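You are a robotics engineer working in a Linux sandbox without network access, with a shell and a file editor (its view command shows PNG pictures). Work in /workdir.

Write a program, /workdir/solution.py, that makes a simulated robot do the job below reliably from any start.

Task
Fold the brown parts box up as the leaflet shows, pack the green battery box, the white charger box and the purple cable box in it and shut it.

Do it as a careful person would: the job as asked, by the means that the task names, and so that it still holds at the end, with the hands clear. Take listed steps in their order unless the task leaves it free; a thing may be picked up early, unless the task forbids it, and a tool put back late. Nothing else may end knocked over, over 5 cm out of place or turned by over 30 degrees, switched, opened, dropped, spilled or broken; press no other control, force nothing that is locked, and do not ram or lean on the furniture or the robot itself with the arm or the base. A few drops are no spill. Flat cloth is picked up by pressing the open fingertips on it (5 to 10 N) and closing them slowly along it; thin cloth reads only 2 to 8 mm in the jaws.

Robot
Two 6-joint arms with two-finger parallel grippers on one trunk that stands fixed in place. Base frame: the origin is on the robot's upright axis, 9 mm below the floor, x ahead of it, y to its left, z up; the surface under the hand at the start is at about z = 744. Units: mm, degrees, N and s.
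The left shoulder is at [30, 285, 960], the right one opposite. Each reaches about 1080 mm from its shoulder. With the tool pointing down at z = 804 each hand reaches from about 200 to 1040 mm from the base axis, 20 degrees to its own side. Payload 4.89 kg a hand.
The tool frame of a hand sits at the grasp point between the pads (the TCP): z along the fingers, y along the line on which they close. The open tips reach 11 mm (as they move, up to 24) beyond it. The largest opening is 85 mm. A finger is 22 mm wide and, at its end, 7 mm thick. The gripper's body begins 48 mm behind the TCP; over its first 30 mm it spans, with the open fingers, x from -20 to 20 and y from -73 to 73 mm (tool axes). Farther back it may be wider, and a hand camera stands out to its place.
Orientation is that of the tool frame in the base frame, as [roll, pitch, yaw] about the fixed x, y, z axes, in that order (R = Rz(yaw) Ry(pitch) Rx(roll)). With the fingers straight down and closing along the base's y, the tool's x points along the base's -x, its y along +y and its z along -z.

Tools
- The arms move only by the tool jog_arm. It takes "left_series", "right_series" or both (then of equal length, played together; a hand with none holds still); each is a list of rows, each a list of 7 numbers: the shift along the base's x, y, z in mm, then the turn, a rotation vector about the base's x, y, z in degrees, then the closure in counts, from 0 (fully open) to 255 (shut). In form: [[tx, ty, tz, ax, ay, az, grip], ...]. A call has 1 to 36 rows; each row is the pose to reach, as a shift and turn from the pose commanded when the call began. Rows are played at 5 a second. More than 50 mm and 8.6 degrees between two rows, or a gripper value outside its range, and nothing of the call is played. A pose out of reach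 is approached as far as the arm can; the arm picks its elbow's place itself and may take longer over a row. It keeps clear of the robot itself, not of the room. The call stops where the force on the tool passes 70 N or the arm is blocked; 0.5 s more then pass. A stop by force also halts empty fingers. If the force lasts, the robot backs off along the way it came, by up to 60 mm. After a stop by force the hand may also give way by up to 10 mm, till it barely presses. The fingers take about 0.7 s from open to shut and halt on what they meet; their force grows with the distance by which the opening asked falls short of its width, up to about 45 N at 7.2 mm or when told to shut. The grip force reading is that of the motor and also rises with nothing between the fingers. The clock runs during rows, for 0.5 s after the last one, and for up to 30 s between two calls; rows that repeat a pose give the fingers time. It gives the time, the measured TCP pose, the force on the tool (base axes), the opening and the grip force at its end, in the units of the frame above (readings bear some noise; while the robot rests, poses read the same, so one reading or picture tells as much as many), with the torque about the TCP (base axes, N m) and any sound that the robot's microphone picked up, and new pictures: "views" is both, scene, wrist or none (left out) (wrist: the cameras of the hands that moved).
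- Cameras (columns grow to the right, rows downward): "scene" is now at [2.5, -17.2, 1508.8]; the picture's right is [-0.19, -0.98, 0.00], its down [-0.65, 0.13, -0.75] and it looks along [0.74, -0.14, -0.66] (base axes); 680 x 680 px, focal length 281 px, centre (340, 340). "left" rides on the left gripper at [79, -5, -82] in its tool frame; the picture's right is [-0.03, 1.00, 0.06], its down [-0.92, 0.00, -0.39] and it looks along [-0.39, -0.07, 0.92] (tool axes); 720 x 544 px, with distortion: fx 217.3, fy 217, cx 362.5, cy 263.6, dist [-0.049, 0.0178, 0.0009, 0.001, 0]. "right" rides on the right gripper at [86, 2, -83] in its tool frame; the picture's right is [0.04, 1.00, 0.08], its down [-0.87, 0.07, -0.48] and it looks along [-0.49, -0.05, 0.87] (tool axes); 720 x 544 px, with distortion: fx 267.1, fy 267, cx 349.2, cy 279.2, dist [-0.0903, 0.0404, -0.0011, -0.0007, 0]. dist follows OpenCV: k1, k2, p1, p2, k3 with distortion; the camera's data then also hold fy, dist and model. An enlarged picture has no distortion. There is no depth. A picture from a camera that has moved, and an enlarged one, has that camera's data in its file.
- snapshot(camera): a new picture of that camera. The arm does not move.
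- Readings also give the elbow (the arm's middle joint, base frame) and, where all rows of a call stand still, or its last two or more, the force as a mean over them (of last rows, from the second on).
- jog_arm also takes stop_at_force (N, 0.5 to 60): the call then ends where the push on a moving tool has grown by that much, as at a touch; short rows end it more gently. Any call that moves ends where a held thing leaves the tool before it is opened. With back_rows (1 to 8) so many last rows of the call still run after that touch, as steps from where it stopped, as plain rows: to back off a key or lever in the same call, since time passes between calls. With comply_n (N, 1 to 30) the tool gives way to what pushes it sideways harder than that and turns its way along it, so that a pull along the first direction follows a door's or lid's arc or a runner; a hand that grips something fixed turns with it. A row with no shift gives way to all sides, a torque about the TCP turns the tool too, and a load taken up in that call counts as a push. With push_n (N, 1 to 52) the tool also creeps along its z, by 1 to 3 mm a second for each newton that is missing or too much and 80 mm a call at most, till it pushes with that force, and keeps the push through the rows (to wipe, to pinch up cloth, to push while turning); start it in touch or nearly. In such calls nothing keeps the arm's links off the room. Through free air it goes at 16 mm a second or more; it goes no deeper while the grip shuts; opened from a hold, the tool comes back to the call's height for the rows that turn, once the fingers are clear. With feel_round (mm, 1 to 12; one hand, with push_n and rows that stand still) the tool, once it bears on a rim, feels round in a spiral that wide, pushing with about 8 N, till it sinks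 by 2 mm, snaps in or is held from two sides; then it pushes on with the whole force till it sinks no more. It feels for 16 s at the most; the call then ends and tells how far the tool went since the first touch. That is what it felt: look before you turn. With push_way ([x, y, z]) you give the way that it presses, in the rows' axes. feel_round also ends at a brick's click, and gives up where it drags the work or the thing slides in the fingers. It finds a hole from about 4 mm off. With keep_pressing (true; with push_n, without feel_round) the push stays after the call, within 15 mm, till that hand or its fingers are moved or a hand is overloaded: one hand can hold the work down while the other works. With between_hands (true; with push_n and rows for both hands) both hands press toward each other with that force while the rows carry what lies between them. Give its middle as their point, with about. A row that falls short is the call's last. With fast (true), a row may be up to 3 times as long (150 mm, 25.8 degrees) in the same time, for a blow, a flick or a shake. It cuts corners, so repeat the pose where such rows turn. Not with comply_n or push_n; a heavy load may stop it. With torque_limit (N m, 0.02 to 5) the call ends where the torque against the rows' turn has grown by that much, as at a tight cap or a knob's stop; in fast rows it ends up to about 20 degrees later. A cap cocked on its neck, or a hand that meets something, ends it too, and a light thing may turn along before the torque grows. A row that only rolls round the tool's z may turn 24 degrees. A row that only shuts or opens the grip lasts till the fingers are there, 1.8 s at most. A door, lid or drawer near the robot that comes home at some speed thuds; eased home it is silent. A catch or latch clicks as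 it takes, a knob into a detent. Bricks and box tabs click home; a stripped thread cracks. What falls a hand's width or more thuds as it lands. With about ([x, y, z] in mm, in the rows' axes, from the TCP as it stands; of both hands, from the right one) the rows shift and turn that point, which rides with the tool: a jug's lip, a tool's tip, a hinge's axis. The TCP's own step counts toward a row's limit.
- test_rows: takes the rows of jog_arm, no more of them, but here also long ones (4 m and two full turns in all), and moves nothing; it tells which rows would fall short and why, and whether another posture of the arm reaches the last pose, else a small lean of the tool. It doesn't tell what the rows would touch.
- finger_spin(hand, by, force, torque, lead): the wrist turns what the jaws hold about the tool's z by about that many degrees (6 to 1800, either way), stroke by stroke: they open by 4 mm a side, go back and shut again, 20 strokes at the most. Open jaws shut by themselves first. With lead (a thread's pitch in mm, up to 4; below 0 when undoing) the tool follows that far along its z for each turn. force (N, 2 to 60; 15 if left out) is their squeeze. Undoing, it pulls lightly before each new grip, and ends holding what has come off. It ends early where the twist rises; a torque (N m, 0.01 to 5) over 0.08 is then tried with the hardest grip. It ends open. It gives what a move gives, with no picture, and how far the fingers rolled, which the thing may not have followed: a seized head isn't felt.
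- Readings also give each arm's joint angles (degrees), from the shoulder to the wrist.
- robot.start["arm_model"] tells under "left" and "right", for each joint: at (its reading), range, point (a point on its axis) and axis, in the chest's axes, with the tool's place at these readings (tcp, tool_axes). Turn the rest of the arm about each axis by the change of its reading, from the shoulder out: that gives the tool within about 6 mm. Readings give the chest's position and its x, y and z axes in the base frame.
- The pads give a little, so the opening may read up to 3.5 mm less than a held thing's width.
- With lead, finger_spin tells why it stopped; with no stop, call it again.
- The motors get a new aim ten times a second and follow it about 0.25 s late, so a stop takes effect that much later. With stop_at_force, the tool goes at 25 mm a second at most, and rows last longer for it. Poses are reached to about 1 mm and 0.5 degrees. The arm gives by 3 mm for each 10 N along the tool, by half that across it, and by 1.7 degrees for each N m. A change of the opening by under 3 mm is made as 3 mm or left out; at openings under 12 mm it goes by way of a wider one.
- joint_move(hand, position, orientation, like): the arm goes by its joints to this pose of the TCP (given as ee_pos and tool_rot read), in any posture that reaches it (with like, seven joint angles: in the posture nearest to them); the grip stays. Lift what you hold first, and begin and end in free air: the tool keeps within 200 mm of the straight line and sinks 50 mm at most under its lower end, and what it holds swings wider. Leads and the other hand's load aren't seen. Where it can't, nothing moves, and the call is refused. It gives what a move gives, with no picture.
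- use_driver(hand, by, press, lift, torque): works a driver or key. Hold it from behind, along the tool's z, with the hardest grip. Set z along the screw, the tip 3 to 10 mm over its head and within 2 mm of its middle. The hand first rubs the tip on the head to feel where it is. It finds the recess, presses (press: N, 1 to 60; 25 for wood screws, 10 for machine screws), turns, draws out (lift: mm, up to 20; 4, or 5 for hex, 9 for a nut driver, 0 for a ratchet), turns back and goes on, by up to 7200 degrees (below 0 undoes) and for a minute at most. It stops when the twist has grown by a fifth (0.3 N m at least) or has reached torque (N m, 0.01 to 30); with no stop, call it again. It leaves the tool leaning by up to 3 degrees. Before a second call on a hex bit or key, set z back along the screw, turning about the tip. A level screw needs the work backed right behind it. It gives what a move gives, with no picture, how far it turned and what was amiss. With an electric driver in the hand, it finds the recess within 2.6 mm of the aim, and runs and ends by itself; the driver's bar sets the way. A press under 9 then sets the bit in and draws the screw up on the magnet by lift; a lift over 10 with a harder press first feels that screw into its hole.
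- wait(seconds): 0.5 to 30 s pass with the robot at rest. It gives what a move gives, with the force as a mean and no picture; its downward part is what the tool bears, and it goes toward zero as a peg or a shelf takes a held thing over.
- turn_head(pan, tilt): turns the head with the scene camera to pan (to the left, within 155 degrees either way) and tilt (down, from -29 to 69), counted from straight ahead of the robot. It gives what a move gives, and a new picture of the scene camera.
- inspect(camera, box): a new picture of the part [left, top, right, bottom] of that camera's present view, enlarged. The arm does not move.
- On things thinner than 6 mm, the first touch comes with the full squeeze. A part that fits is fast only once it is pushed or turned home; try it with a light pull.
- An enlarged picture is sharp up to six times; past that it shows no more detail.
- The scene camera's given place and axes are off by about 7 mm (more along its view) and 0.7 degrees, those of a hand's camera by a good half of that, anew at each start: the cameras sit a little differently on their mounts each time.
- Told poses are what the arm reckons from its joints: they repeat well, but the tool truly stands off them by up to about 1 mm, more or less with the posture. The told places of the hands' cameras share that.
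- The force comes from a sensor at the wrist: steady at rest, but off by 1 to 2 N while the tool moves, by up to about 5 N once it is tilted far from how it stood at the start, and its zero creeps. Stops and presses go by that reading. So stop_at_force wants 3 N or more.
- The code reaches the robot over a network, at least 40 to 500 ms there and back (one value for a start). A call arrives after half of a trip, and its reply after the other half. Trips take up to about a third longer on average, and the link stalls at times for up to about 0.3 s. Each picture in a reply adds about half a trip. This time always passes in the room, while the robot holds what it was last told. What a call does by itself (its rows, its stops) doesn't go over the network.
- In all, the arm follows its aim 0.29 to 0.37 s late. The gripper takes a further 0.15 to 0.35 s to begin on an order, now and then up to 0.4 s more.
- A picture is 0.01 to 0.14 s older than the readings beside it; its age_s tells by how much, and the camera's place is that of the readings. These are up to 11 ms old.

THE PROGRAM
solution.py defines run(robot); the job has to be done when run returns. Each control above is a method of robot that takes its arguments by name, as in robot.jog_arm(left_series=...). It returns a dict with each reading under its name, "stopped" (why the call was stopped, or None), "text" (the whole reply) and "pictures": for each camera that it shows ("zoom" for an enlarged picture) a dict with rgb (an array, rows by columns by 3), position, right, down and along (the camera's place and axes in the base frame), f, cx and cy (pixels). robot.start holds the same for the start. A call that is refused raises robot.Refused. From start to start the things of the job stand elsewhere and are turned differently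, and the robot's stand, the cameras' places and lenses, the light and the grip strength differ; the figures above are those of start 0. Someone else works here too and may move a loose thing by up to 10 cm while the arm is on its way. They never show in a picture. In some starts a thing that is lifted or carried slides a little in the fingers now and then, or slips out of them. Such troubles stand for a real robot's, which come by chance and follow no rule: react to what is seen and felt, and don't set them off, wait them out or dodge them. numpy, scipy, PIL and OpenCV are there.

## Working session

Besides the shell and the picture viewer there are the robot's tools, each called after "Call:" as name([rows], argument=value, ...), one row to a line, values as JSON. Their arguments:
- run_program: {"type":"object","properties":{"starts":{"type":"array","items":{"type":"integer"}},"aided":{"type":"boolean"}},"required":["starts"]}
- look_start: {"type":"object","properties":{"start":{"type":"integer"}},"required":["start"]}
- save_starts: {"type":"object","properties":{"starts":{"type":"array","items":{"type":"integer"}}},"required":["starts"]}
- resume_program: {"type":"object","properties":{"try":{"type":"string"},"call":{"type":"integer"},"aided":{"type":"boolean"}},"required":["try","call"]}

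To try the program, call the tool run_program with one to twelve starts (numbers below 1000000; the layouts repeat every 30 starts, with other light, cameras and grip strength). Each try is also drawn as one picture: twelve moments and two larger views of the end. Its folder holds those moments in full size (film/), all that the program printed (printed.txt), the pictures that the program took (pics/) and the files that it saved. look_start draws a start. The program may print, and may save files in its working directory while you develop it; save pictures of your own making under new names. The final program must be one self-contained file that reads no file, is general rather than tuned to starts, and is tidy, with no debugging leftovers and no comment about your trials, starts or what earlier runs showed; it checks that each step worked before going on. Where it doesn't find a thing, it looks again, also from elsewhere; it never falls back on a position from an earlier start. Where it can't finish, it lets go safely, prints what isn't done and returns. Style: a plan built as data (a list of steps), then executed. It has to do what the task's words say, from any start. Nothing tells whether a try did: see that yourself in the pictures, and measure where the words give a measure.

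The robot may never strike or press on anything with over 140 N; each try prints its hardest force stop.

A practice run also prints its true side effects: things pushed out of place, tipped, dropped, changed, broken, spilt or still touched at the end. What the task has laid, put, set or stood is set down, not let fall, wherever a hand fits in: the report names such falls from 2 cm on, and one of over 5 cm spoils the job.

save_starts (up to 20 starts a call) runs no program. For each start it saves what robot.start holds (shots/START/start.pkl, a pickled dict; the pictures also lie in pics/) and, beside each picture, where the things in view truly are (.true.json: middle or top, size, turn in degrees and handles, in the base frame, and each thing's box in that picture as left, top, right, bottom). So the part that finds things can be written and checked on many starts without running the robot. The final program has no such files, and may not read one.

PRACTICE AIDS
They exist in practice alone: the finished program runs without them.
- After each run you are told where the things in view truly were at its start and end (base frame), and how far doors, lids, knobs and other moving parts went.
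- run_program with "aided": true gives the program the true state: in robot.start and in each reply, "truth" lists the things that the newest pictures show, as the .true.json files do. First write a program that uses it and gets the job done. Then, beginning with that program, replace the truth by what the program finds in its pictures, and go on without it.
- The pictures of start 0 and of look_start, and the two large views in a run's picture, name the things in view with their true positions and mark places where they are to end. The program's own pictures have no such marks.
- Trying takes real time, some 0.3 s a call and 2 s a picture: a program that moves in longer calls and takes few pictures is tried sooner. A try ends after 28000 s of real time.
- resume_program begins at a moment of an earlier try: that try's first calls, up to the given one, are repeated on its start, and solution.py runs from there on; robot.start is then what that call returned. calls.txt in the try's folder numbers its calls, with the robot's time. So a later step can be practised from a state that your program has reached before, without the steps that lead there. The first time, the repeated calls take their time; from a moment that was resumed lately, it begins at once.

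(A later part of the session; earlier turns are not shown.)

```bash
cd /workdir && cat dev/src/34_room.py dev/src/36_goods.py
```

```text
# ---------------------------------------------------------------- the room

LEVELS = np.arange(30.0, 271, 30)
WALL_GAP = 30.0


def unlike(tones, tone=(0, 0)):
    return np.hypot(tones[..., WARM] - tone[WARM], tones[..., GREEN] - tone[GREEN])


class Room:
    """The bench, what stands on it and the walls round it, from views of the flat blank's surroundings."""

    def __init__(self, views, blank, robot_balls):
        self.top = blank.origin[2]
        points = map_points(self.top)
        card = covered(map(blank.outline, PANELS))
        self.bare, self.card = ~card & (distance_from(card) < 200), vec(0.6, 0, 0)
        maps = [self.balanced(view).tones_at(points) for view in views]
        self.card = np.median(np.concatenate([tones[clear & card] for tones, clear in maps]), axis=0)
        self.bare = sum(clear & self.is_bench(tones) for tones, clear in maps) > 0.7 * sum(clear for _, clear in maps)
        parts = ndimage.label(opened(self.bare, 3) | (distance_from(card) < 16))[0]
        self.bare &= parts == parts[card][0]
        self.find_edges(points, card)
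        self.bare |= card & (self.inside(points) > 0)
        self.find_heights(points, views, [clear & self.is_level(tones, card) for tones, clear in maps])
        along, radii = self.local(robot_balls[:, :3])[1], robot_balls[:, 3]
        self.walls = [(side, end + side * WALL_GAP) for side, end in zip((-1, 1), self.ends)
                      if (side * (along - end) + radii).max() < 2.5 * WALL_GAP]

    def balanced(self, view):
        """The view with its tones counted from the bench's, which undoes its colour cast."""
        tones, clear = view.tones_at(map_points(self.top)[::2, ::2])
        tones = tones[clear & self.bare[::2, ::2]]
        if len(tones) < 20:
            view.clear[:] = 0
        else:
            off = unlike(tones, np.median(tones[tones[:, WARM] <= np.percentile(tones[:, WARM], 25)], axis=0))
            view.tones -= np.median(tones[off <= off.min() + 0.15], axis=0)
        view.card_warmth = self.card[WARM]
        return view

    def is_bench(self, tones):
        return unlike(tones) < 0.16 * self.card[WARM]

    def is_card(self, tones):
        return (tones[..., WARM] > 0.72 * self.card[WARM]) & (np.abs(tones[..., GREEN] - self.card[GREEN]) < 0.2)

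    def is_level(self, tones, card):
        """Cells of a map that show nothing but the plain bench or the blank."""
        rough = cv2.morphologyEx(tones[..., LIGHT], cv2.MORPH_GRADIENT, np.ones((3, 3))) > 0.16
        plain = np.where(card, self.is_card(tones), self.is_bench(tones) & ~rough)
        plain |= np.maximum(distance_from(card), distance_from(~card)) < 12
        return opened(cv2.medianBlur(np.uint8(plain), 3), 9)

    def find_edges(self, points, card):
        columns = np.flatnonzero(self.bare.any(0))
        rows = self.bare.argmax(0)[columns]
        rim = points[rows, columns][distance_from(card)[rows, columns] > 20]
        if len(rim) < 80:
            raise Trouble("the bench's front edge is not in sight")
        depths = rim @ np.column_stack([heading(a) for a in np.arange(-55, 55, 0.5)])
        votes = (np.abs(depths[:, None] - depths) < 5).sum(1)
        point, angle = np.unravel_index(votes.argmax(), votes.shape)
        rim = rim[np.abs(depths[:, angle] - depths[point, angle]) < 6]
        self.inward = unit(vec(1, -np.polyfit(rim[:, 1], rim[:, 0], 1)[0], 0))
        self.leftward = cross(Z, self.inward)
        self.edge = rim.mean(0) - self.inward * CELL
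        depth, along = self.local(points[self.bare])
        self.depth, self.ends = np.percentile(depth, 99.9), np.percentile(along, (0.2, 99.8)) + (-6, 6)

    def find_heights(self, points, views, level_maps):
        """Whatever hides the bench is taken to stand as high as no view sees through it."""
        blocked = opened(~np.any(level_maps, axis=0) & (self.inside(points) > 10), 7)
        self.heights = np.zeros(MAP_SHAPE)
        for level in LEVELS:
            self.heights[blocked] = level
            for view, flat in zip(views, level_maps):
                spread = (view.at[2] - self.top) / max(view.at[2] - self.top - level, 10)
                row, column = (view.at[:2] - MAP_CORNER) / CELL * (1 - spread)
                blocked &= cv2.warpAffine(np.uint8(flat), np.array([[spread, 0, column], [0, spread, row]]),
                                          MAP_SHAPE[::-1], flags=cv2.WARP_INVERSE_MAP) == 0
            blocked = opened(blocked, 3)
        self.from_tall = distance_from(self.heights > 60) - 10

    def local(self, points):
        """How far points lie behind the bench's front edge, and how far to the left along it."""
        return (points - self.edge) @ self.inward, (points - self.edge) @ self.leftward

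    def point(self, depth, along):
        return self.edge + self.inward * depth + self.leftward * along

    def inside(self, points):
        depth, along = self.local(points)
        return np.min([depth, self.depth - depth, along - self.ends[0], self.ends[1] - along], axis=0)

    def free(self, points):
        """Level distance from the tall things on the bench."""
        cells = np.clip(np.round((points[..., :2] - MAP_CORNER) / CELL), 0, vec(*MAP_SHAPE) - 1).astype(int)
        return self.from_tall[cells[..., 0], cells[..., 1]]

    def clearance(self, balls):
        """How near the balls come to the tall things and to the walls."""
        points = balls[:, :3]
        depth, along = self.local(points)
        gaps = [np.maximum(self.free(points), points[:, 2] - self.top - LEVELS[-1]), self.depth + WALL_GAP - depth,
                *(side * (wall - along) for side, wall in self.walls)]
        return (np.min(gaps, axis=0) - balls[:, 3]).min()


# ---------------------------------------------------------------- the goods

USUAL_SIZES = {"green battery box": (105, 50, 17), "purple cable box": (88, 38, 18), "white charger box": (52, 46, 24)}
Item = namedtuple("Item", "at bearing size")


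def item_corners(item, margin=0.0):
    """Four corners of the foot, in turn, then four of the top."""
    signs = np.array([(x, y, z) for z in (0, 2) for x, y in ((1, 1), (1, -1), (-1, -1), (-1, 1))])
    return item.at + (signs * (item.size / 2 + (margin, margin, 0))) @ turn(Z, item.bearing).T


def item_gap(item, points):
    """Distances of points from a box."""
    beyond = np.abs((points - item.at) @ turn(Z, item.bearing) - Z * item.size[2] / 2) - item.size / 2
    return np.linalg.norm(np.maximum(beyond, 0), axis=-1) + np.minimum(beyond.max(-1), 0)


def has_colour(name, tones, room):
    warmth = tones[..., WARM] / room.card[WARM]
    if name.startswith("green"):
        return (tones[..., GREEN] > 0.2) & (warmth < 0.5)
    if name.startswith("purple"):
        return (tones[..., GREEN] < -0.12) & (np.abs(warmth) < 0.5)
    return (np.abs(warmth - 0.39) < 0.23) & (np.abs(tones[..., GREEN]) < 0.12) & (tones[..., LIGHT] > -0.35)


def solid(patch, per_mm):
    """A patch of colour without its print and without specks and thin lines."""
    gaps = ndimage.label(~patch)[0]
    patch = patch | (np.bincount(gaps.ravel())[gaps] < (40 * per_mm) ** 2)
    return closed(opened(patch, max(3, 2 * int(1.5 * per_mm) + 1)), 2 * int(4 * per_mm) + 1)


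def spot_item(name, views, room, others, near):
    """Likely places of a box, as patches of its colour and about its size; the best comes first."""
    size = vec(*USUAL_SIZES[name])
    points = map_points(room.top + size[2] - 3)
    maps = [view.tones_at(points) for view in views]
    seen = sum(clear for _, clear in maps)
    votes = sum(clear & (cv2.medianBlur(np.uint8(has_colour(name, tones, room)), 5) > 0) for tones, clear in maps)
    share = np.float32(votes / np.maximum(seen, 1)) * ~covered(item_corners(other, 3)[:4] for other in others)
    score = (cv2.GaussianBlur(share, (0, 0), size[0] / 16) - cv2.blur(share, (31, 31)))
    score *= (room.inside(points) > 8) * (room.from_tall > 15)
    if near is not None:
        score *= np.linalg.norm(points - near, axis=-1) < 170
    places = []
    while len(places) < 10 and score.max() > 0.12:
        best = points[np.unravel_index(score.argmax(), MAP_SHAPE)]
        places.append(Item(vec(*best[:2], room.top), 0.0, size))
        score[np.linalg.norm(points - best, axis=-1) < 70] = 0
    return places


def measure_item(name, view, room, others, guess):
    """The box whose outline fits the patch of colour at the guessed place, or None."""
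    middle = view.pixels(guess.at + Z * guess.size[2])
    per_mm = view.focal[0] / max((guess.at - view.at) @ view.axes[:, 2], 50)
    patch = np.uint8(has_colour(name, view.tones, room))
    for other in others:
        cv2.fillConvexPoly(patch, cv2.convexHull(np.int32(view.pixels(item_corners(other)).clip(-9e3, 9e3))), 0)
    parts, count = ndimage.label(solid(patch > 0, per_mm) & (view.clear > 0.5))
    near = np.hypot(*(np.indices(parts.shape) - middle[::-1, None, None])) < 22 * per_mm
    tally = np.bincount(parts[near], minlength=count + 2)[1:]
    if tally.max() < 150 * per_mm ** 2:
        return None
    hull = cv2.convexHull(np.argwhere(parts == tally.argmax() + 1)[:, ::-1].astype(np.int32))[:, 0].astype(float)
    outward = hull - hull.mean(0)
    if not view.sample(hull + 3 * outward / np.hypot(*outward.T).clip(1)[:, None])[1].all():
        return None
    ways = np.array([heading(a)[:2] for a in range(0, 360, 6)]).T
    box = lambda v: Item(vec(v[0], v[1], guess.at[2]), v[2], vec(v[3], v[4], guess.size[2]))
    misses = lambda v: ((view.pixels(item_corners(box(v))) @ ways).max(0) - (hull @ ways).max(0) - 0.5) / per_mm
    fit = min((optimize.least_squares(misses, [*guess.at[:2], angle, *guess.size[:2]], loss="soft_l1", max_nfev=30)
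               for angle in range(0, 180, 30)), key=lambda f: f.cost)
    x, y, angle, *sides = fit.x
    item = box((x, y, angle + 90 * (sides[1] > sides[0]), max(sides), min(sides)))
    fits = np.abs(item.size / USUAL_SIZES[name] - 1).max() < 0.22 and np.std(fit.fun) < 1 + 1 / per_mm
    return item if fits else None


def find_item(name, views, room, others, near=None):
    """A box, measured in the sharpest view that shows all of it, or None."""
    for guess in spot_item(name, views, room, others, near):
        for view in sorted(views, key=lambda v: norm(v.at - guess.at) ** 2 / v.focal[0] / (v.at[2] - room.top)):
            item = measure_item(name, view, room, others, guess)
            if item:
                return item
    return None
```

```bash
cd /workdir && cat dev/src/40_worker.py dev/src/42_packing.py
```

```text
# ---------------------------------------------------------------- looking and moving about

USUAL_BENCH_HEIGHT = 740.0
FRONT, BACK = "front", "back"
LIDWARD, FRONTWARD = (0, 1, 0), (0, -1, 0)


class Worker:
    """Knows the scene and gets about in it. The front hand works at the front wall, the back hand at the lid."""

    def __init__(self, robot):
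        self.rig = Rig(robot)
        self.eyes = Eyes(robot, self.rig)
        self.body = np.vstack([self.rig.arms[hand].balls(self.rig.aim[hand]) for hand in HANDS])
        self.carton = self.room = None
        self.items = {}
        self.busy = set()

    def hand(self, role):
        return HANDS[(role == FRONT) != (self.carton.handed > 0)]

    def leaning(self, near, lidward, camera=(1, 0, 0), carton=None):
        """Tool axes with the wrist leaning toward the robot and toward the lid by these angles."""
        carton = carton or self.carton
        return tool_axes(-carton.way(tan(near), tan(lidward), 1), carton.way(*camera))

    def margin(self, hand, poses):
        """The least room that an arm has in these poses: to its limits, the walls and the tall things."""
        arm = self.rig.arms[hand]
        return min(min(arm.slack(pose), self.room.clearance(arm.balls(pose))) for pose in poses)

    def travel(self, hand, goal):
        """Takes a hand to the goal over the carton, and over the tall things if they are in the way."""
        routes = [self.rig.route(hand, goal, height) for height in (
            max(self.carton.marks()[0][:, 2].max() + 30, self.room.top + 60), self.room.top + LEVELS[-1] + 20)]
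        self.rig.move(hand, max(routes, key=lambda route: min(5, round(self.margin(hand, route) / 5) * 5)))
        self.rig.settle(hand)
        self.busy.discard(hand)

    def rise(self, hand, by):
        aim = self.rig.aim[hand]
        self.rig.move(hand, [self.rig.arms[hand].drawn_in(shifted(aim, Z * up)) for up in (12, 24, by)], 30)
        self.rig.settle(hand)
        self.busy.discard(hand)

    def grip(self, hand, opening):
        self.rig.move(hand, [self.rig.aim[hand]._replace(opening=opening)] * 2)

    def park(self, *roles):
        """Takes hands aside, from where their cameras look at the carton."""
        for role in roles:
            side = -1 if role == FRONT else 1
            pose = tip_pose(self.carton.point(100, side * 270, 200), self.leaning(0, side * 15))
            if norm(pose.at - self.rig.aim[self.hand(role)].at) > 20:
                self.travel(self.hand(role), pose)

    def overlook(self, middle, facing):
        """Views from both hands high over a point, with the cameras on the robot's side (180) or the far one (0)."""
        ahead = atan2(middle[1], middle[0])
        routes = {}
        for hand, side in zip(HANDS, (90, -90)):
            arm, tip = self.rig.arms[hand], middle + 190 * heading(ahead + side) - 25 * heading(ahead + facing)
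            poses = [arm.drawn_in(tip_pose(tip + Z * 300, tool_axes(-Z, heading(ahead + facing + off))))
                     for off in (0, 20, -20, 40, -40)]
            routes[hand] = self.rig.route(hand, max(poses, key=lambda p: min(arm.slack(p), 0)), middle[2] + 290)
        self.rig.play(routes)
        return [self.eyes.whole(hand) for hand in HANDS]

    def survey(self):
        """Finds the blank, learns from it how the cameras sit, feels the bench's height and maps the room."""
        eyes = self.eyes
        for pan in (0, -35, 35, None):
            blank, score = spot_blank(eyes.first.values(), USUAL_BENCH_HEIGHT)
            if score > 0.42:
                break
            if pan is None:
                raise Trouble("the flat blank is not in sight")
            eyes.turn_head(pan)
        middle = blank.point(0, 70, 0)
        views = [*self.overlook(middle, 180), *self.overlook(middle, 0), eyes.zoom(middle, 340)]
        blank = spot_blank(views, USUAL_BENCH_HEIGHT)[0]
        self.map_room(views, blank, False)
        if min(agreement([view], self.carton) for view in views) < 0.5:
            raise Trouble("the views of the blank disagree")
        self.map_room(views, self.carton.changed(shift=Z * self.feel_bench()), True)

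    def map_room(self, views, blank, felt):
        self.carton, self.eyes.mounts = calibrate(views, blank, felt)
        older = list(self.eyes.first.values())
        for view in older:
            view.mounted(self.eyes.mounts[view.camera])
        self.room = Room(views + older, self.carton, self.body)
        self.carton.handed = 1 if heading(self.carton.bearing) @ self.room.leftward < 0 else -1
        self.items = {}
        for name in USUAL_SIZES:
            if not self.see_item(name, views):
                self.see_item(name, views + older)

    def feel_bench(self):
        """Touches the blank, and tells how much higher it lies than the pictures made it."""
        options = [(hand, tip_pose(self.carton.point(x, y, 18), tool_axes(-Z, -self.room.inward)))
                   for x, y in ((0, 0), (0, 100), (-50, -50), (50, -50), (0, 200)) for hand in HANDS]
        hand, pose = max(options, key=lambda option: min(
            40, self.margin(option[0], option[1:]), self.room.inside(option[1].at),
            *(item_gap(item, option[1].at) - 50 for item in self.items.values())))
        other = HANDS[hand == "left"]
        aside = self.rig.aim[other]._replace(axes=pose.axes)
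        away = self.room.leftward * (1 if other == "left" else -1)
        aside = self.rig.arms[other].drawn_in(shifted(aside, away * max(0, 280 - (aside.at - pose.at) @ away)))
        self.rig.play({h: self.rig.route(h, p, self.room.top + 290) for h, p in ((hand, pose), (other, aside))})
        if not self.rig.move(hand, [shifted(pose, -Z * 34)], 2, stop_at_force=4):
            raise Trouble("the hand did not meet the blank")
        higher = tip_of(self.rig.pose(hand))[2] - CARD - 0.5 - self.room.top
        self.rise(hand, 70)
        if abs(higher) > 12:
            raise Trouble("the hand met something else than the blank")
        return higher

    def see_item(self, name, views, near=None):
        others = [item for other, item in self.items.items() if other != name and name.startswith("white")]
        item = find_item(name, views, self.room, others, near)
        if item:
            self.items[name] = item
        return item

    def look(self, *loose):
        """Brings the carton's place and angles up to date, from more cameras if one view leaves doubt."""
        for cameras in ((), HANDS):
            if cameras:
                self.park(*(role for role in (FRONT, BACK) if self.hand(role) not in self.busy))
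            views = [self.eyes.zoom(self.carton.point(0, 70, 30), 330), *map(self.eyes.whole, cameras)]
            carton = track([self.room.balanced(view) for view in views], self.carton, loose)
            shown = [list(PANELS)[owner] for owner in MARK_OWNERS[support(views, carton)[0]]]
            if agreement(views, carton) > 0.55 and (cameras or all(shown.count(name) > 5 for name in loose)):
                self.carton = carton
                return
        raise Trouble("the carton does not look as it should")


# ---------------------------------------------------------------- handling the goods

HOVER = 62.0
Grasp = namedtuple("Grasp", "hand spin tilt")


def width_in(grasp, item):
    return item.size[0 if grasp.spin % 180 else 1]


def grasp_pose(grasp, item, spare):
    """The pose in which the jaws, so much wider than a box, stand round it."""
    ahead = heading(item.bearing + grasp.spin)
    axes = tool_axes(-Z + ahead * tan(grasp.tilt), ahead)
    tip = item.at + Z * (3.5 + PAD_HALF_WIDTH * abs(sin(grasp.tilt))) + ahead * 14 * sin(grasp.tilt)
    return tip_pose(tip, axes, width_in(grasp, item))._replace(opening=min(width_in(grasp, item) + spare, FULL_OPENING))


class Packer(Worker):
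    """Picks up, slides and sets down the small boxes."""

    def obstacles(self, name):
        """Points on the carton and on all boxes but this one."""
        corners = [item_corners(item) for other, item in self.items.items() if other != name]
        rims = [np.linspace(c[4:], np.roll(c[4:], 1, axis=0), 16).reshape(-1, 3) for c in corners]
        return np.vstack([self.carton.marks()[0], *rims, *(rim - Z * 9 for rim in rims)])

    def room_for(self, name, hand, pose):
        """The least room that a hand has in a pose and above it, also to the carton, the boxes and the other arm."""
        other = HANDS[hand == "left"]
        poses = [pose, self.rig.arms[hand].drawn_in(shifted(pose, Z * HOVER))]
        margin = min(self.margin(hand, poses), 5 * (8 - norm((poses[1].at - pose.at)[:2])))
        if margin < 0:
            return margin
        points = self.obstacles(name)
        points = points[points[:, 2] > self.room.top + 3]
        things = np.vstack([np.pad(points, ((0, 0), (0, 1)), constant_values=-2),
                            self.rig.arms[other].balls(self.rig.aim[other]) + (0, 0, 0, 15)])
        balls = np.vstack([self.rig.arms[hand].balls(p) for p in poses])[:, None]
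        return min(margin, (np.linalg.norm(balls[..., :3] - things[:, :3], axis=2) - balls[..., 3] - things[:, 3]).min())

    def grasps(self, name, item, tilts=(0, 12, -12, 24, -24, 36, -36)):
        """The grasps that fit a box, the roomy and upright ones first."""
        spins = range(0, 360, 90 if item.size[0] < 62 else 180)
        rated = [(self.room_for(name, hand, grasp_pose(grasp, item, 18)), grasp) for hand in HANDS
                 for grasp in (Grasp(hand, spin, tilt) for spin in spins for tilt in tilts)]

        def cost(room, grasp):
            turned = acos(heading(item.bearing + grasp.spin) @ self.rig.aim[grasp.hand].axes[:, 0])
            return abs(grasp.tilt) - 2 * min(room, 12) + norm(self.rig.aim[grasp.hand].at - item.at) / 40 + turned / 15

        return [grasp for room, grasp in sorted(rated, key=lambda pair: cost(*pair)) if room > 0]

    def search(self, name):
        """Looks for a box all over the bench, then again from above its middle and its halves."""
        self.park(FRONT, BACK)
        for along in (None, 0, -170, 170):
            views = [self.eyes.whole(hand) for hand in HANDS] if along is None else self.overlook(
                self.room.point(170, self.room.ends.mean() + along), 180)
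            views += [self.eyes.zoom(self.room.point(280, self.room.ends.mean() + side), 380) for side in (-300, 300)]
            views = [self.room.balanced(view) for view in views]
            found = {other: self.see_item(other, views) for other in USUAL_SIZES}
            self.park(FRONT, BACK)
            if found[name]:
                return
        raise Trouble(f"the {name} is not in sight")

    def approach(self, name, choose):
        """Brings a hand over a box and looks, till the box lies as expected; gives what choose made of it."""
        for _ in range(6):
            if name not in self.items:
                self.search(name)
            item = self.items[name]
            grasp, goal = choose(item)
            if grasp is None:
                return None, None
            pose = shifted(grasp_pose(grasp, item, FULL_OPENING), Z * HOVER)
            self.travel(grasp.hand, self.rig.arms[grasp.hand].drawn_in(pose))
            seen = self.see_item(name, [self.room.balanced(self.eyes.whole(grasp.hand))], item.at)
            if not seen:
                self.search(name)
                continue
            period = 90 if item.size[0] < 62 else 180
            turned = wrap(seen.bearing - item.bearing, period)
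            if norm(seen.at - item.at) < 10 and abs(turned) < 8:
                spin = int(round((item.bearing + turned + grasp.spin - seen.bearing) / 90)) * 90
                return grasp._replace(spin=spin), seen._replace(at=goal.at, bearing=goal.bearing + grasp.spin - spin)
        raise Trouble(f"the {name} could not be made out from near by")

    def pick(self, name, grasp):
        """Lowers the jaws round a box and shuts them no farther than it needs."""
        hand, item = grasp.hand, self.items[name]
        pose, width = grasp_pose(grasp, item, 18), width_in(grasp, item)
        self.rig.move(hand, [shifted(pose, Z * 32)], 12)
        self.rig.move(hand, [pose], 5, stop_at_force=6)
        if self.rig.pose(hand).at[2] > pose.at[2] + 4:
            self.rise(hand, HOVER)
            raise Trouble(f"the fingers met something on their way down to the {name}")
        for asked in width - np.arange(2.5, 12, 3.1):
            self.grip(hand, asked)
            if self.rig.opening(hand) > asked + 2.3:
                self.rig.carrying = hand
                return
        self.grip(hand, pose.opening)
        self.rise(hand, HOVER)
        raise Trouble(f"the jaws did not meet the {name}")

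    def low_route(self, name, hand, goal, through):
        """A way for a carried box through these points, no higher than it has to be."""
        arm, start = self.rig.arms[hand], self.rig.aim[hand]
        corners = np.array([tip_of(start), *through, tip_of(goal)]) * (1, 1, 0)
        gone = np.append(0, np.cumsum(np.linalg.norm(np.diff(corners, axis=0), axis=1)))
        poses = [start, *arm.glide(start, goal, int(max(gone[-1] / 22, arm.spin(start, goal) / 6)) + 1)]
        spots = np.column_stack([np.interp(np.linspace(0, gone[-1], len(poses)), gone, part) for part in corners.T])
        points = self.obstacles(name)
        apart = np.linalg.norm(points[:, :2] - spots[:, None, :2], axis=2)
        tops = points[:, 2] - self.room.top
        lifts = np.maximum(tops * (apart < norm(self.items[name].size[:2]) / 2 + 12), (tops - 25) * (apart < 115)).max(1)
        lifts = ndimage.maximum_filter1d(lifts, 3) + 16
        route = [shifted(p, spot - tip_of(p) * (1, 1, 0) + Z * lift) for p, spot, lift in zip(poses, spots, lifts)]
        return [arm.drawn_in(pose) for pose in route], lifts.sum()

    def set_down(self, name, grasp, goal):
        hand, c = grasp.hand, self.carton
        pose = grasp_pose(grasp, goal, 0)._replace(opening=self.rig.aim[hand].opening)
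        first, last = c.local(self.items[name].at)[1], c.local(goal.at)[1]
        ways = [[], [c.point(-195, last, 0)], [c.point(-195, first, 0), c.point(-195, last, 0)]]
        route, _ = min((self.low_route(name, hand, pose, way) for way in ways),
                       key=lambda found: found[1] - 1000 * min(0, self.margin(hand, found[0])))
        self.rig.move(hand, [shifted(self.rig.aim[hand], Z * 8), *route, shifted(pose, Z * 28)], 28)
        self.put(hand, 33)
        self.items[name] = goal

    def put(self, hand, depth):
        """Lowers what a hand carries till it stands, and lets go of it."""
        self.rig.move(hand, [shifted(self.rig.aim[hand], -Z * depth)], 3, stop_at_force=3.5)
        self.rig.carrying = None
        self.grip(hand, min(self.rig.opening(hand) + 9, FULL_OPENING))
        self.rise(hand, 80)

    def transfer(self, name, goals, tilts):
        """Carries a box to the first of the goals that a grasp serves; gives the hand, or None if there is none."""
        def choose(item):
            for grasp in self.grasps(name, item, tilts):
                for at, bearing in goals:
                    goal = item._replace(at=at, bearing=bearing - grasp.spin)
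                    pose = grasp_pose(grasp, goal, 9)
                    if self.margin(grasp.hand, [pose, shifted(pose, Z * 80)]) > 0:
                        return grasp, goal
            return None, None

        grasp, goal = self.approach(name, choose)
        if grasp is None:
            return None
        self.pick(name, grasp)
        try:
            self.set_down(name, grasp, goal)
        except Slipped:
            self.rig.carrying = None
            self.rise(grasp.hand, HOVER)
            del self.items[name]
            raise
        return grasp.hand

    def slide(self, name):
        """Draws a box with a fingertip to where it can be grasped."""
        item, points = self.items[name], self.obstacles(name)
        points[:, 2] = self.room.top + 5

        def leeway(shift):
            there = item._replace(at=item.at + shift)
            corners = item_corners(there)
            return min(item_gap(there, points).min(), self.room.inside(corners).min(), self.room.free(corners).min(), 12)

        for shift in (heading(angle) * far for far in (50, 90, 130, 180, 240) for angle in range(0, 360, 20)):
            if (min(leeway(shift * share) for share in np.linspace(0.1, 1, 10)) < leeway(0) - 1
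                    or not all(self.grasps(name, item._replace(at=item.at + shift * s), (0,)) for s in (0.7, 1))):
                continue
            leans = [heading(angle) * tan(lean) for lean in (15, 30, 45) for angle in range(90, 271, 30)]
            for hand, axes in ((hand, tool_axes(-Z - lean, lean)) for lean in leans for hand in HANDS):
                pose = tip_pose(item.at + Z * item.size[2] - axes[:, 0] * PAD_HALF_WIDTH, axes)
                if min(self.room_for(name, hand, p) for p in (pose, shifted(pose, shift))) > 4:
                    self.travel(hand, shifted(pose, Z * 12))
                    if self.rig.move(hand, [shifted(pose, -Z * 8)], 2, stop_at_force=3):
                        pressed = shifted(self.rig.aim[hand], -Z * 2.5)
                        self.rig.move(hand, [pressed, shifted(pressed, shift)], 8)
                    self.rise(hand, HOVER)
                    return self.search(name)
        raise Trouble(f"no hand gets at the {name}")

    def set_aside(self, name, keep_clear):
        """Puts a box down on a free spot near the carton but outside these cells, or else slides it."""
        room, item = self.room, self.items[name]
        free = distance_from(keep_clear | covered(
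            item_corners(other, 25)[:4] for other in self.items.values() if other is not item))
        spots = map_points(room.top)[::6, ::6][free[::6, ::6] > item.size[0] / 2 + 15]
        spots = spots[(room.inside(spots) > 70) & (room.free(spots) > 90)]
        spots = sorted(spots, key=lambda at: norm(at - item.at) + 1.5 * norm(at - self.carton.origin))[:60]
        bearing = atan2(-room.inward[1], -room.inward[0])
        if not self.transfer(name, [(at, bearing) for at in spots], (0, 12, -12, 24, -24, 36, -36)):
            self.slide(name)

    def is_packed(self, name):
        corners = self.carton.local(item_corners(self.items[name]))
        return np.abs(corners[:, 0]).max() < 92 and -66 < corners[:, 1].min() and corners[:, 1].max() < 76

    def pack(self, name, x, y):
        """Lays a box on the carton's floor, by way of a better place if it lies awkwardly."""
        for _ in range(3):
            self.park(FRONT, BACK)
            self.look("back wall")
            c = self.carton
            bearing = c.bearing - 90 * c.handed
            hand = self.transfer(name, [(c.point(x, y, CARD), bearing + more) for more in (0, 180)], (0, 12, -12))
            if hand:
                self.grip(hand, FULL_OPENING)
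                if not self.see_item(name, [self.room.balanced(self.eyes.whole(hand))], self.items[name].at):
                    self.search(name)
                if self.is_packed(name):
                    return
            else:
                self.set_aside(name, distance_from(covered(map(c.outline, PANELS))) < 45)
        raise Trouble(f"the {name} does not lie in the carton")
```

```bash
cd /workdir && cat dev/old/40_skills.py dev/old/50_plan.py dev/x.py
```

```text
# ---------------------------------------------------------------- skills

# Edges of the shut fingers, from the fingertips, in the tool's axes.
FINGER_POINTS = np.array([(sx * x, sy * y, -back) for x, y, first in ((11, 7, 0), (7.5, 12, 7))
                          for back in np.arange(first, 45, 0.5) for sx in (-1, 1) for sy in (-1, 1)])


class Job:
    def __init__(self, robot):
        self.robot = robot
        self.rig = Rig(robot)
        self.carton = None
        self.table = None

    @property
    def front_hand(self):
        return "left" if self.carton.handed > 0 else "right"

    @property
    def back_hand(self):
        return "right" if self.carton.handed > 0 else "left"

    def hand(self, role):
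        return self.front_hand if role == "front" else self.back_hand

    def leaning(self, near, lidward, camera=(1, 0, 0)):
        """Tool axes with the wrist leaning toward the robot and toward the lid by these angles."""
        return tool_axes(-self.carton.way(tan(near), tan(lidward), 1), self.carton.way(*camera))

    def travel(self, hand, goal, clear=90.0):
        self.rig.move(hand, self.rig.route(hand, goal, self.table + clear))
        self.rig.settle(hand)

    def park(self, role):
        hand = self.hand(role)
        s = -1 if role == "front" else 1
        self.travel(hand, tip_pose(self.carton.point(120, s * 300, 200), self.leaning(0, s * 15)), 120)

    def press_pose(self, x, y, axes):
        return tip_pose(self.carton.point(x, y, CARD + tip_extent(axes, Z)), axes)

    def hold(self, role, x, y, lean, force=22.0, clear=90.0, start=12.0):
        hand = self.hand(role)
        pose = self.press_pose(x, y, self.leaning(*lean))
        self.travel(hand, shifted(pose, Z * start), clear)
        zero = self.rig.force(hand)[2]
        self.rig.move(hand, [shifted(pose, -Z * force / 3)], 6)
        for _ in range(4):
            lack = force - (self.rig.force(hand)[2] - zero)
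            if abs(lack) < 0.25 * force:
                return
            self.rig.move(hand, [shifted(self.rig.aim[hand], -Z * np.clip(lack / 2.5, -6, 6))], 6)
        raise Trouble("the hand does not come to bear on the card")

    def release(self, role, rise=90.0):
        hand = self.hand(role)
        aim = self.rig.aim[hand]
        self.rig.move(hand, [shifted(aim, Z * 12), shifted(aim, Z * 24), shifted(aim, Z * rise)], 30)
        self.rig.settle(hand)

    def pushing(self, carton, name, x, y, axes, bite=11.0):
        """Pose in which the shut fingers bear on a panel's outside at its edge point (x, y)."""
        placed = carton.placing(name)[0]
        out, normal = placed @ PANELS[name].outward, placed[:, 2]
        up = -axes[:, 2]
        if up @ normal > 0:
            along, above = unit([up @ out, up @ normal])
            out, normal = along * out + above * normal, along * normal - above * out
        return tip_pose(carton.on(name, x, y) - bite * out - normal * (CARD / 2 + tip_extent(axes, normal)), axes)

    def above_table(self, pose, gap=2.0):
        low = tip_of(pose)[2] - tip_extent(pose.axes, Z)
        return shifted(pose, Z * max(0, self.table + gap - low))

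    def drag(self, goal):
        spots = {"front": (30, -110), "back": (30, 200)}
        leans = {"front": (15, -15), "back": (15, 15)}
        paths = {}
        for role in spots:
            self.hold(role, *spots[role], leans[role], force=7)
        now = self.carton
        spin = wrap(goal.bearing - now.bearing)
        count = int((norm(goal.origin - now.origin) + abs(spin) * 3.5) / 8) + 1
        for role in spots:
            aim = self.rig.aim[self.hand(role)]
            paths[self.hand(role)] = [
                Pose(now.origin + (goal.origin - now.origin) * s + turn(Z, spin * s) @ (aim.at - now.origin),
                     turn(Z, spin * s) @ aim.axes, 0) for s in np.linspace(0, 1, count + 1)[1:]]
        self.rig.play(paths)
        self.rig.play({h: [shifted(self.rig.aim[h], Z * 10), shifted(self.rig.aim[h], Z * 90)] for h in HANDS})

    def break_far_side(self):
        c, hand = self.carton, self.back_hand
        self.hold("front", -122, -20, (0, -30), 32)
        axes = self.leaning(50, 15)
        crease = c.point(-100.9, 45, CARD / 2)
        under = self.pushing(c, "near side", 153.3, 45, axes, 13)
        arc = [shifted(under, c.way(cos(a) - 1, 0, sin(a)) * 254.2) for a in spaced(0, 42, 3)]
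        self.travel(hand, shifted(under, c.way(25, 0, -6)))
        self.rig.move(hand, [shifted(under, -Z * 6), *arc], 15)
        self.mark()
        self.rig.move(hand, [*arc[::-1], shifted(under, -Z * 6)], 15)
        self.release("front", 60)
        c.angles["far side"] = 17

    def sweep(self, role, name, x, y, lean, to, first=None, bite=11.0, gap=2.0):
        c, hand = self.carton, self.hand(role)
        axes = self.leaning(*lean)
        first = c.angles[name] if first is None else first
        path = [self.pushing(c.changed({name: a}), name, x, y, axes, bite) for a in spaced(first, to, 6)]
        if gap is not None:
            path = [self.above_table(p, gap) for p in path]
        out = c.placing(PANELS[name].parent)[0] @ PANELS[name].outward
        entry = shifted(path[0], out * 14)
        if norm(self.rig.aim[hand].at - path[0].at) > 20:
            self.travel(hand, entry)
        back = [p for p, a in zip(path, spaced(first, to, 6)) if a > set_after(to) - 12][::-2]
        self.rig.move(hand, [*path, path[-1], path[-1]], 8)
        self.mark()
        self.rig.move(hand, [*back, shifted(back[-1], out * 6)], 12)
        c.angles[name] = set_after(to)

    def fold_ear(self, role, name, lean, to):
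        c, hand = self.carton, self.hand(role)
        axes = self.leaning(*lean)
        s, e = np.sign(PANELS[name].crease[:2])
        path = []
        angles = spaced(-20, to, 8)
        for a in angles:
            bent = c.changed({name: a})
            normal = bent.placing(name)[0][:, 2]
            stand = CARD / 2 + tip_extent(axes, normal) + 33 * max(0, -axes[:, 2] @ normal)
            path.append(tip_pose(bent.on(name, s * 119, e * 117) - normal * stand, axes))
        self.travel(hand, path[0])
        self.rig.move(hand, [*path, path[-1], path[-1]], 10)
        self.mark()
        back = [p for p, a in zip(path, angles) if a > set_after(to) - 15][::-2]
        self.rig.move(hand, back, 16)
        c.angles[name] = set_after(to)

    def bearing_on(self, carton, name, x, y, axes):
        """Pose with the fingertips behind a panel's point (x, y) and the fingers touching the panel."""
        placed = carton.placing(name)[0]
        points = FINGER_POINTS @ axes.T @ placed
        under = within(points + (x, y, 0), PANELS[name].outline) > 0
        return tip_pose(carton.on(name, x, y) - placed[:, 2] * (CARD / 2 + points[under, 2].max()), axes)

    def lift_end(self, role, name, creases, xs, y, lean, to):
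        """Raises a panel by its end that hangs over the table's edge."""
        c, hand = self.carton, self.hand(role)
        axes = self.leaning(*lean)
        angles = spaced(0, to, 5)
        path = [self.bearing_on(c.changed(dict.fromkeys(creases, a / len(creases))), name,
                                np.interp(a, (25, 80), xs), y, axes) for a in angles]
        self.travel(hand, shifted(path[0], c.way(28, 0, -5)))
        self.rig.move(hand, [shifted(path[0], -Z * 5), *path, path[-1], path[-1]], 12)
        self.mark()
        kept = set_after(to / len(creases))
        back = [p for p, a in zip(path, angles) if a > kept * len(creases) - 14][::-2]
        self.rig.move(hand, [*back, shifted(back[-1], c.way(35 + xs[0] - xs[1], 0, 0))], 20)
        c.angles.update(dict.fromkeys(creases, kept))

    def grip(self, hand, opening):
        self.rig.move(hand, [self.rig.aim[hand]._replace(opening=opening)] * 2)

    def pinch_side(self, role, name, y, lean, camera):
        c, hand = self.carton, self.hand(role)
        x = PANELS[name].crease[0]
        pose = tip_pose(c.point(x, y, 32), self.leaning(0, lean, camera))
        self.travel(hand, shifted(pose, c.way(np.sign(x) * 6, 0, 0))._replace(opening=46))
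        self.rig.move(hand, [pose] * 6)

    def unpinch(self, role):
        self.grip(self.hand(role), 46)
        self.release(role, 60)

    def roll_front_wall(self):
        c, hand = self.carton, self.front_hand
        wide = 39.0

        def jaws(angle, lean, depth, opening=wide):
            """The outer pad's tip lies against the front wall, this far below its upper edge."""
            wall = c.changed({"front wall": angle})
            touch = wall.on("front wall", 0, depth - 131.7) - wall.placing("front wall")[0][:, 2] * CARD / 2
            return tip_pose(touch + c.way(0, cos(lean), sin(lean)) * opening / 2, self.leaning(0, -lean), opening)

        self.release("back")
        self.pinch_side("back", "far side", 30, 25, (0, 1, 0))
        self.mark()
        rise = [jaws(a, 52, 6) for a in spaced(45, 84, 4)]
        self.travel(hand, shifted(rise[0], c.way(0, -45, 0)), 120)
        self.rig.move(hand, rise, 8)
        self.mark()
        self.rig.move(hand, [jaws(*p) for p in ((84, 45, 6), (85, 38, 7), (86, 30, 8), (87, 22, 8), (88, 15, 8))], 6)
        self.mark()
        self.unpinch("back")
        self.mark()
        self.pinch_side("back", "near side", 30, 25, (0, 1, 0))
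        self.mark()
        for angle, lean, depth in ((89, 5, 10), (90, 0, 16), (90, 0, 26)):
            self.rig.move(hand, [jaws(angle, lean, depth)], 4)
            self.mark()
            if self.rig.force(hand)[2] > 25:
                raise Trouble("jam")
        for opening, depth in ((30, 33), (21, 38), (13, 40)):
            self.rig.move(hand, [jaws(90, 0, depth, opening)], 3)
            self.mark()
        self.rig.move(hand, [jaws(90, 0, 40, 6.5)._replace(opening=0)] * 4, 3)
        self.mark()
        self.rig.move(hand, [jaws(90, 0, 40, 6.5)._replace(opening=24)] * 4, 3)
        self.release("front")
        c.angles.update({"front wall": 90, "wall top": 90, "inner wall": 90, "near side": 90, "far side": 90,
                         "near front ear": 90, "far front ear": 90})

    def mark(self):
        pass


# ---------------------------------------------------------------- the plan

LIDWARD = (0, 1, 0)
PLAN = [
    ("survey", lambda j: j.survey()),
    ("drag", lambda j: j.bring()),
    ("break far", lambda j: j.break_far_side()),
    ("hold", lambda j: (j.locate(), j.hold("front", 0, -35, (10, -30)))),
    ("near side", lambda j: j.sweep("back", "near side", 153.3, 45, (50, 15), 156, gap=None)),
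    ("far side", lambda j: j.sweep("back", "far side", -153.3, 50, (0, 28), 156)),
    ("swap", lambda j: (j.release("front"), j.park("front"), j.hold("back", 0, 20, (10, 35, LIDWARD)), j.locate())),
    ("near front ear", lambda j: j.fold_ear("front", "near front ear", (0, -15), 140)),
    ("far front ear", lambda j: (j.fold_ear("front", "far front ear", (10, -15), 140), j.park("front"))),
    ("crease", lambda j: (j.hold("back", -10, -102, (10, 38, LIDWARD), 26, 15),
                          j.lift_end("front", "inner wall", ("wall top", "inner wall"), (90, 70), -174, (45, -30), 122))),
    ("lift front", lambda j: (j.hold("back", 0, 5, (10, 38, LIDWARD), 26, 15),
                              j.lift_end("front", "front wall", ("front wall",), (94, 78), -120, (45, -30), 94))),
    ("roll", lambda j: (j.locate(), j.roll_front_wall())),
]
def fold_path(j, name, keys, angles):
    c = j.carton; keys = np.array(keys, float); out = []
    for a in angles:
        x, y, n, l = (np.interp(a, keys[:, 0], keys[:, i]) for i in range(1, 5))
        out.append(j.bearing_on(c.changed({name: a}), name, x, y, j.leaning(n, l)))
    return out
def finish(j, name, path, angles, away):
    h = j.back_hand; to = angles[-1]
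    j.rig.move(h, [*path, path[-1], path[-1]], 12); j.mark()
    back = [p for p, a in zip(path, angles) if a > set_after(to) - 16][::-2]
    j.rig.move(h, [*back, shifted(back[-1], j.carton.way(*away))], 20)
    j.carton.angles[name] = set_after(to)
def back_ears(j):
    j.park('back'); j.locate(); c = j.carton
    j.travel(j.front_hand, tip_pose(c.point(0, -77.2, 20), j.leaning(0, 0))._replace(opening=36)); j.grip(j.front_hand, 0)
    c.origin[:2] = 662, 50; c.bearing = -88
    j.rig.move(j.front_hand, [tip_pose(c.point(0, -77.2, 20), j.leaning(0, 0))], 10); j.grip(j.front_hand, 36); j.release('front', 60); j.mark()
    j.hold('front', 0, 10, (10, -30, (0, -1, 0)))
    j.fold_ear('back', 'near back ear', (-5, 15), 170); j.fold_ear('back', 'far back ear', (8, 20), 170)
def back_wall(j):
    c = j.carton; A = spaced(0, 92, 5)
    path = fold_path(j, 'back wall', [(0, 90, 112, 70, 0), (25, 90, 112, 70, 0), (80, 88, 110, 74, 40)], A)
    j.travel(j.back_hand, shifted(path[0], c.way(28, 0, -5))); j.rig.move(j.back_hand, [shifted(path[0], -Z * 5)], 12)
    finish(j, 'back wall', path, A, (90, 0, 0))
def far_wing(j):
    c = j.carton; c.angles['back wall'] = 0; c.angles['lid'] = 0; A = spaced(0, WING, 5)
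    path = fold_path(j, 'far wing', [(0, -131, 247, 0, 50), (90, -131, 240, 0, 45), (160, -131, 230, 0, 35)], A)
    first = next(i for i, p in enumerate(path) if tip_of(p)[2] - tip_extent(p.axes, Z) > j.table + 3); print('first', A[first])
    c.angles['back wall'] = 35
    j.rig.move(j.back_hand, [shifted(j.rig.aim[j.back_hand], c.way(-45, 0, 0))]); j.travel(j.back_hand, tip_pose(c.point(170, 110, 30), j.leaning(25, 20)), 0)
    j.travel(j.back_hand, shifted(path[first], c.way(-50, 0, 30)), 230)
    j.rig.move(j.back_hand, [shifted(path[first], c.way(-10, 0, 25)), path[first]])
    j.release('front')
    axes = j.leaning(10, -30)
    arc = [tip_pose(c.changed({'back wall': a}).on('lid', 0, 195) + Z * (CARD / 2 + tip_extent(axes, Z)), axes) for a in spaced(60, 3, 3)]
    j.travel(j.front_hand, arc[0]); j.mark(); c.angles['back wall'] = 0; j.rig.move(j.front_hand, arc); j.hold('front', 0, 195, (10, -30), 24, 0, 6); j.mark()
    finish(j, 'far wing', path[first:], A[first:], (-10, 10, 10))
def flap(j):
    c = j.carton; A = spaced(0, FLAP, 5)
    path = fold_path(j, 'flap', [(0, 78, 312, 50, 20), (30, 76, 312, 50, 25), (75, 60, 314, 30, 40), (120, 30, 316, 0, 35)], A)
    j.travel(j.back_hand, shifted(path[0], c.way(28, 0, -5))); j.rig.move(j.back_hand, [shifted(path[0], -Z * 5)], 12)
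    finish(j, 'flap', path, A, (0, 15, 0))
def near_wing(j):
    c = j.carton; A = spaced(0, WING, 5)
    path = fold_path(j, 'near wing', [(0, 131, 225, 50, 20), (90, 131, 225, 40, 25), (160, 131, 215, 25, 25)], A)
    j.travel(j.back_hand, shifted(path[0], c.way(28, 0, -5))); j.rig.move(j.back_hand, [shifted(path[0], -Z * 5)], 12)
    finish(j, 'near wing', path, A, (15, 0, 0))
def rock_back(j):
    c, h = j.carton, j.back_hand
    j.release('front', 200); j.mark(); j.park('front')
    pose = tip_pose(c.point(97.5, 225, 22), j.leaning(0, 35, (0, 1, 0)))
    j.travel(h, pose._replace(opening=46)); j.grip(h, 0)
    pivot = c.point(0, 79.5, 0); axis = cross(c.way(0, 1, 0), Z)
    path = [Pose(pivot + turn(axis, a) @ (pose.at - pivot), turn(axis, a) @ pose.axes, 0) for a in spaced(0, 38, 4)]
    j.rig.move(h, [*path, shifted(path[-1], c.way(-70, 0, 0))], 15); j.mark()
    j.grip(h, 46); j.release('back', 60); j.locate()
def pack(j):
    c = j.carton; j.park('back')
    for name, slot, h in (('green battery box', (-18, 39), 'right'), ('purple cable box', (-35, -27), 'right'), ('white charger box', (56, -20), 'left')):
        t = j.T0[name]; size = t['size']; k = int(size[1] > size[0]); w = size[1 - k]; long = heading(t['yaw'] + 90 * k); long *= -np.sign(long @ (vec(*t['centre']) - j.rig.arms[h].base))
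        p = tip_pose(vec(*t['centre'][:2], j.table + 6), tool_axes(-Z, long), w)
        j.travel(h, p._replace(opening=w + 24), 190); f0 = j.rig.force(h)
        for d in (4,):
            j.grip(h, w - d); print(name, d, j.rig.opening(h), j.rig.reply[h + '_finger_force'])
        o = j.rig.aim[h].opening; q = tip_pose(c.point(*slot, 6 + CARD + 10), j.leaning(0, 0), w)._replace(opening=o)
        j.travel(h, q, 190); j.rig.rest(); print(name, size, j.rig.force(h) - f0)
        j.rig.move(h, [shifted(q, -Z * 10.5)], 4); j.grip(h, w + 9); j.mark(); j.release('front' if h == 'left' else 'back', 170)
        if name[0] != 'g': j.park('front' if h == 'left' else 'back')
    j.locate()
def shut(j):
    c, h, f = j.carton, j.back_hand, j.front_hand
    stop = j.bearing_on(c, 'front wall', 0, -118, j.leaning(0, -28, (0, -1, 0))); stop = tip_pose(tip_of(stop), stop.axes, 70)
    j.travel(f, shifted(stop, c.way(0, -15, 0))); j.rig.move(f, [stop], 5); j.mark()
    keys = np.array([(20, 20, 62, 255), (40, 40, 62, 255), (82, 75, 60, 240), (117, 89, 60, 205), (146, 89, 60, 200)], float)
    def at(t):
        bw, lean, y = (np.interp(t, keys[:, 0], keys[:, i]) for i in (1, 2, 3))
        return j.bearing_on(c.changed({'back wall': bw, 'lid': t - bw}), 'lid', 0, y, j.leaning(0, lean, LIDWARD))
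    j.travel(h, shifted(at(20), c.way(0, 50, 0)), 200); j.rig.move(h, [at(t) for t in spaced(20, 146, 5)]); j.mark()
    c.angles.update({'back wall': 89, 'lid': 57})
    w, rho = 48, 24
    def corner(t, fl):
        bent = c.changed({'lid': t - 89, 'flap': fl}); a = np.sqrt(w * w - (rho * sin(fl)) ** 2) - rho * cos(fl)
        p1 = bent.on('flap', 0, 283.7 + rho); p2 = bent.on('lid', 0, 283.7 - a); d = (p2 - p1) @ c.axes
        axes = j.leaning(0, -atan2(d[2], d[1]))
        return tip_pose((p1 + p2) / 2 - axes[:, 2] * CARD / 2, axes, w)
    j.rig.move(f, [shifted(stop, c.way(0, -70, 20))]); j.mark()
    j.travel(f, corner(138, 45), 190); j.rig.move(f, [corner(t, 45) for t in spaced(138, 148, 3)]); j.mark()
    rest = j.bearing_on(c, 'back wall', 0, 120, j.leaning(0, 50, LIDWARD))
    j.rig.move(h, [shifted(at(146), c.way(0, 15, 10)), shifted(rest, c.way(0, 15, 35)), shifted(rest, c.way(0, 10, 0)), rest], 15); j.mark()
    j.rig.move(f, [corner(np.interp(a, (45, 105), (148, 155)), a) for a in spaced(45, 105, 6)]); j.mark()
    for a, b in ((155, 162), (162, 167.5)):
        j.rig.move(f, [corner(t, 105) for t in spaced(a, b, 2)]); j.mark()
    j.rig.move(f, [corner(np.interp(a, (-20, 105), (171, 167.5)), a) for a in spaced(105, -20, 12)]); j.mark()
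    j.rig.move(f, [corner(t, -20) for t in spaced(171, 180.5, 1.5)]); j.mark()
    j.release('front', 120); j.mark(); j.rig.move(h, [shifted(rest, c.way(0, 40, 40))]); j.mark(); j.rig.rest(20)
WING, FLAP = 172, 100
PLAN[12:] = [('exp', None)] + [(f.__name__, f) for f in (back_ears, back_wall, far_wing, flap, near_wing, rock_back, pack, shut)]
```

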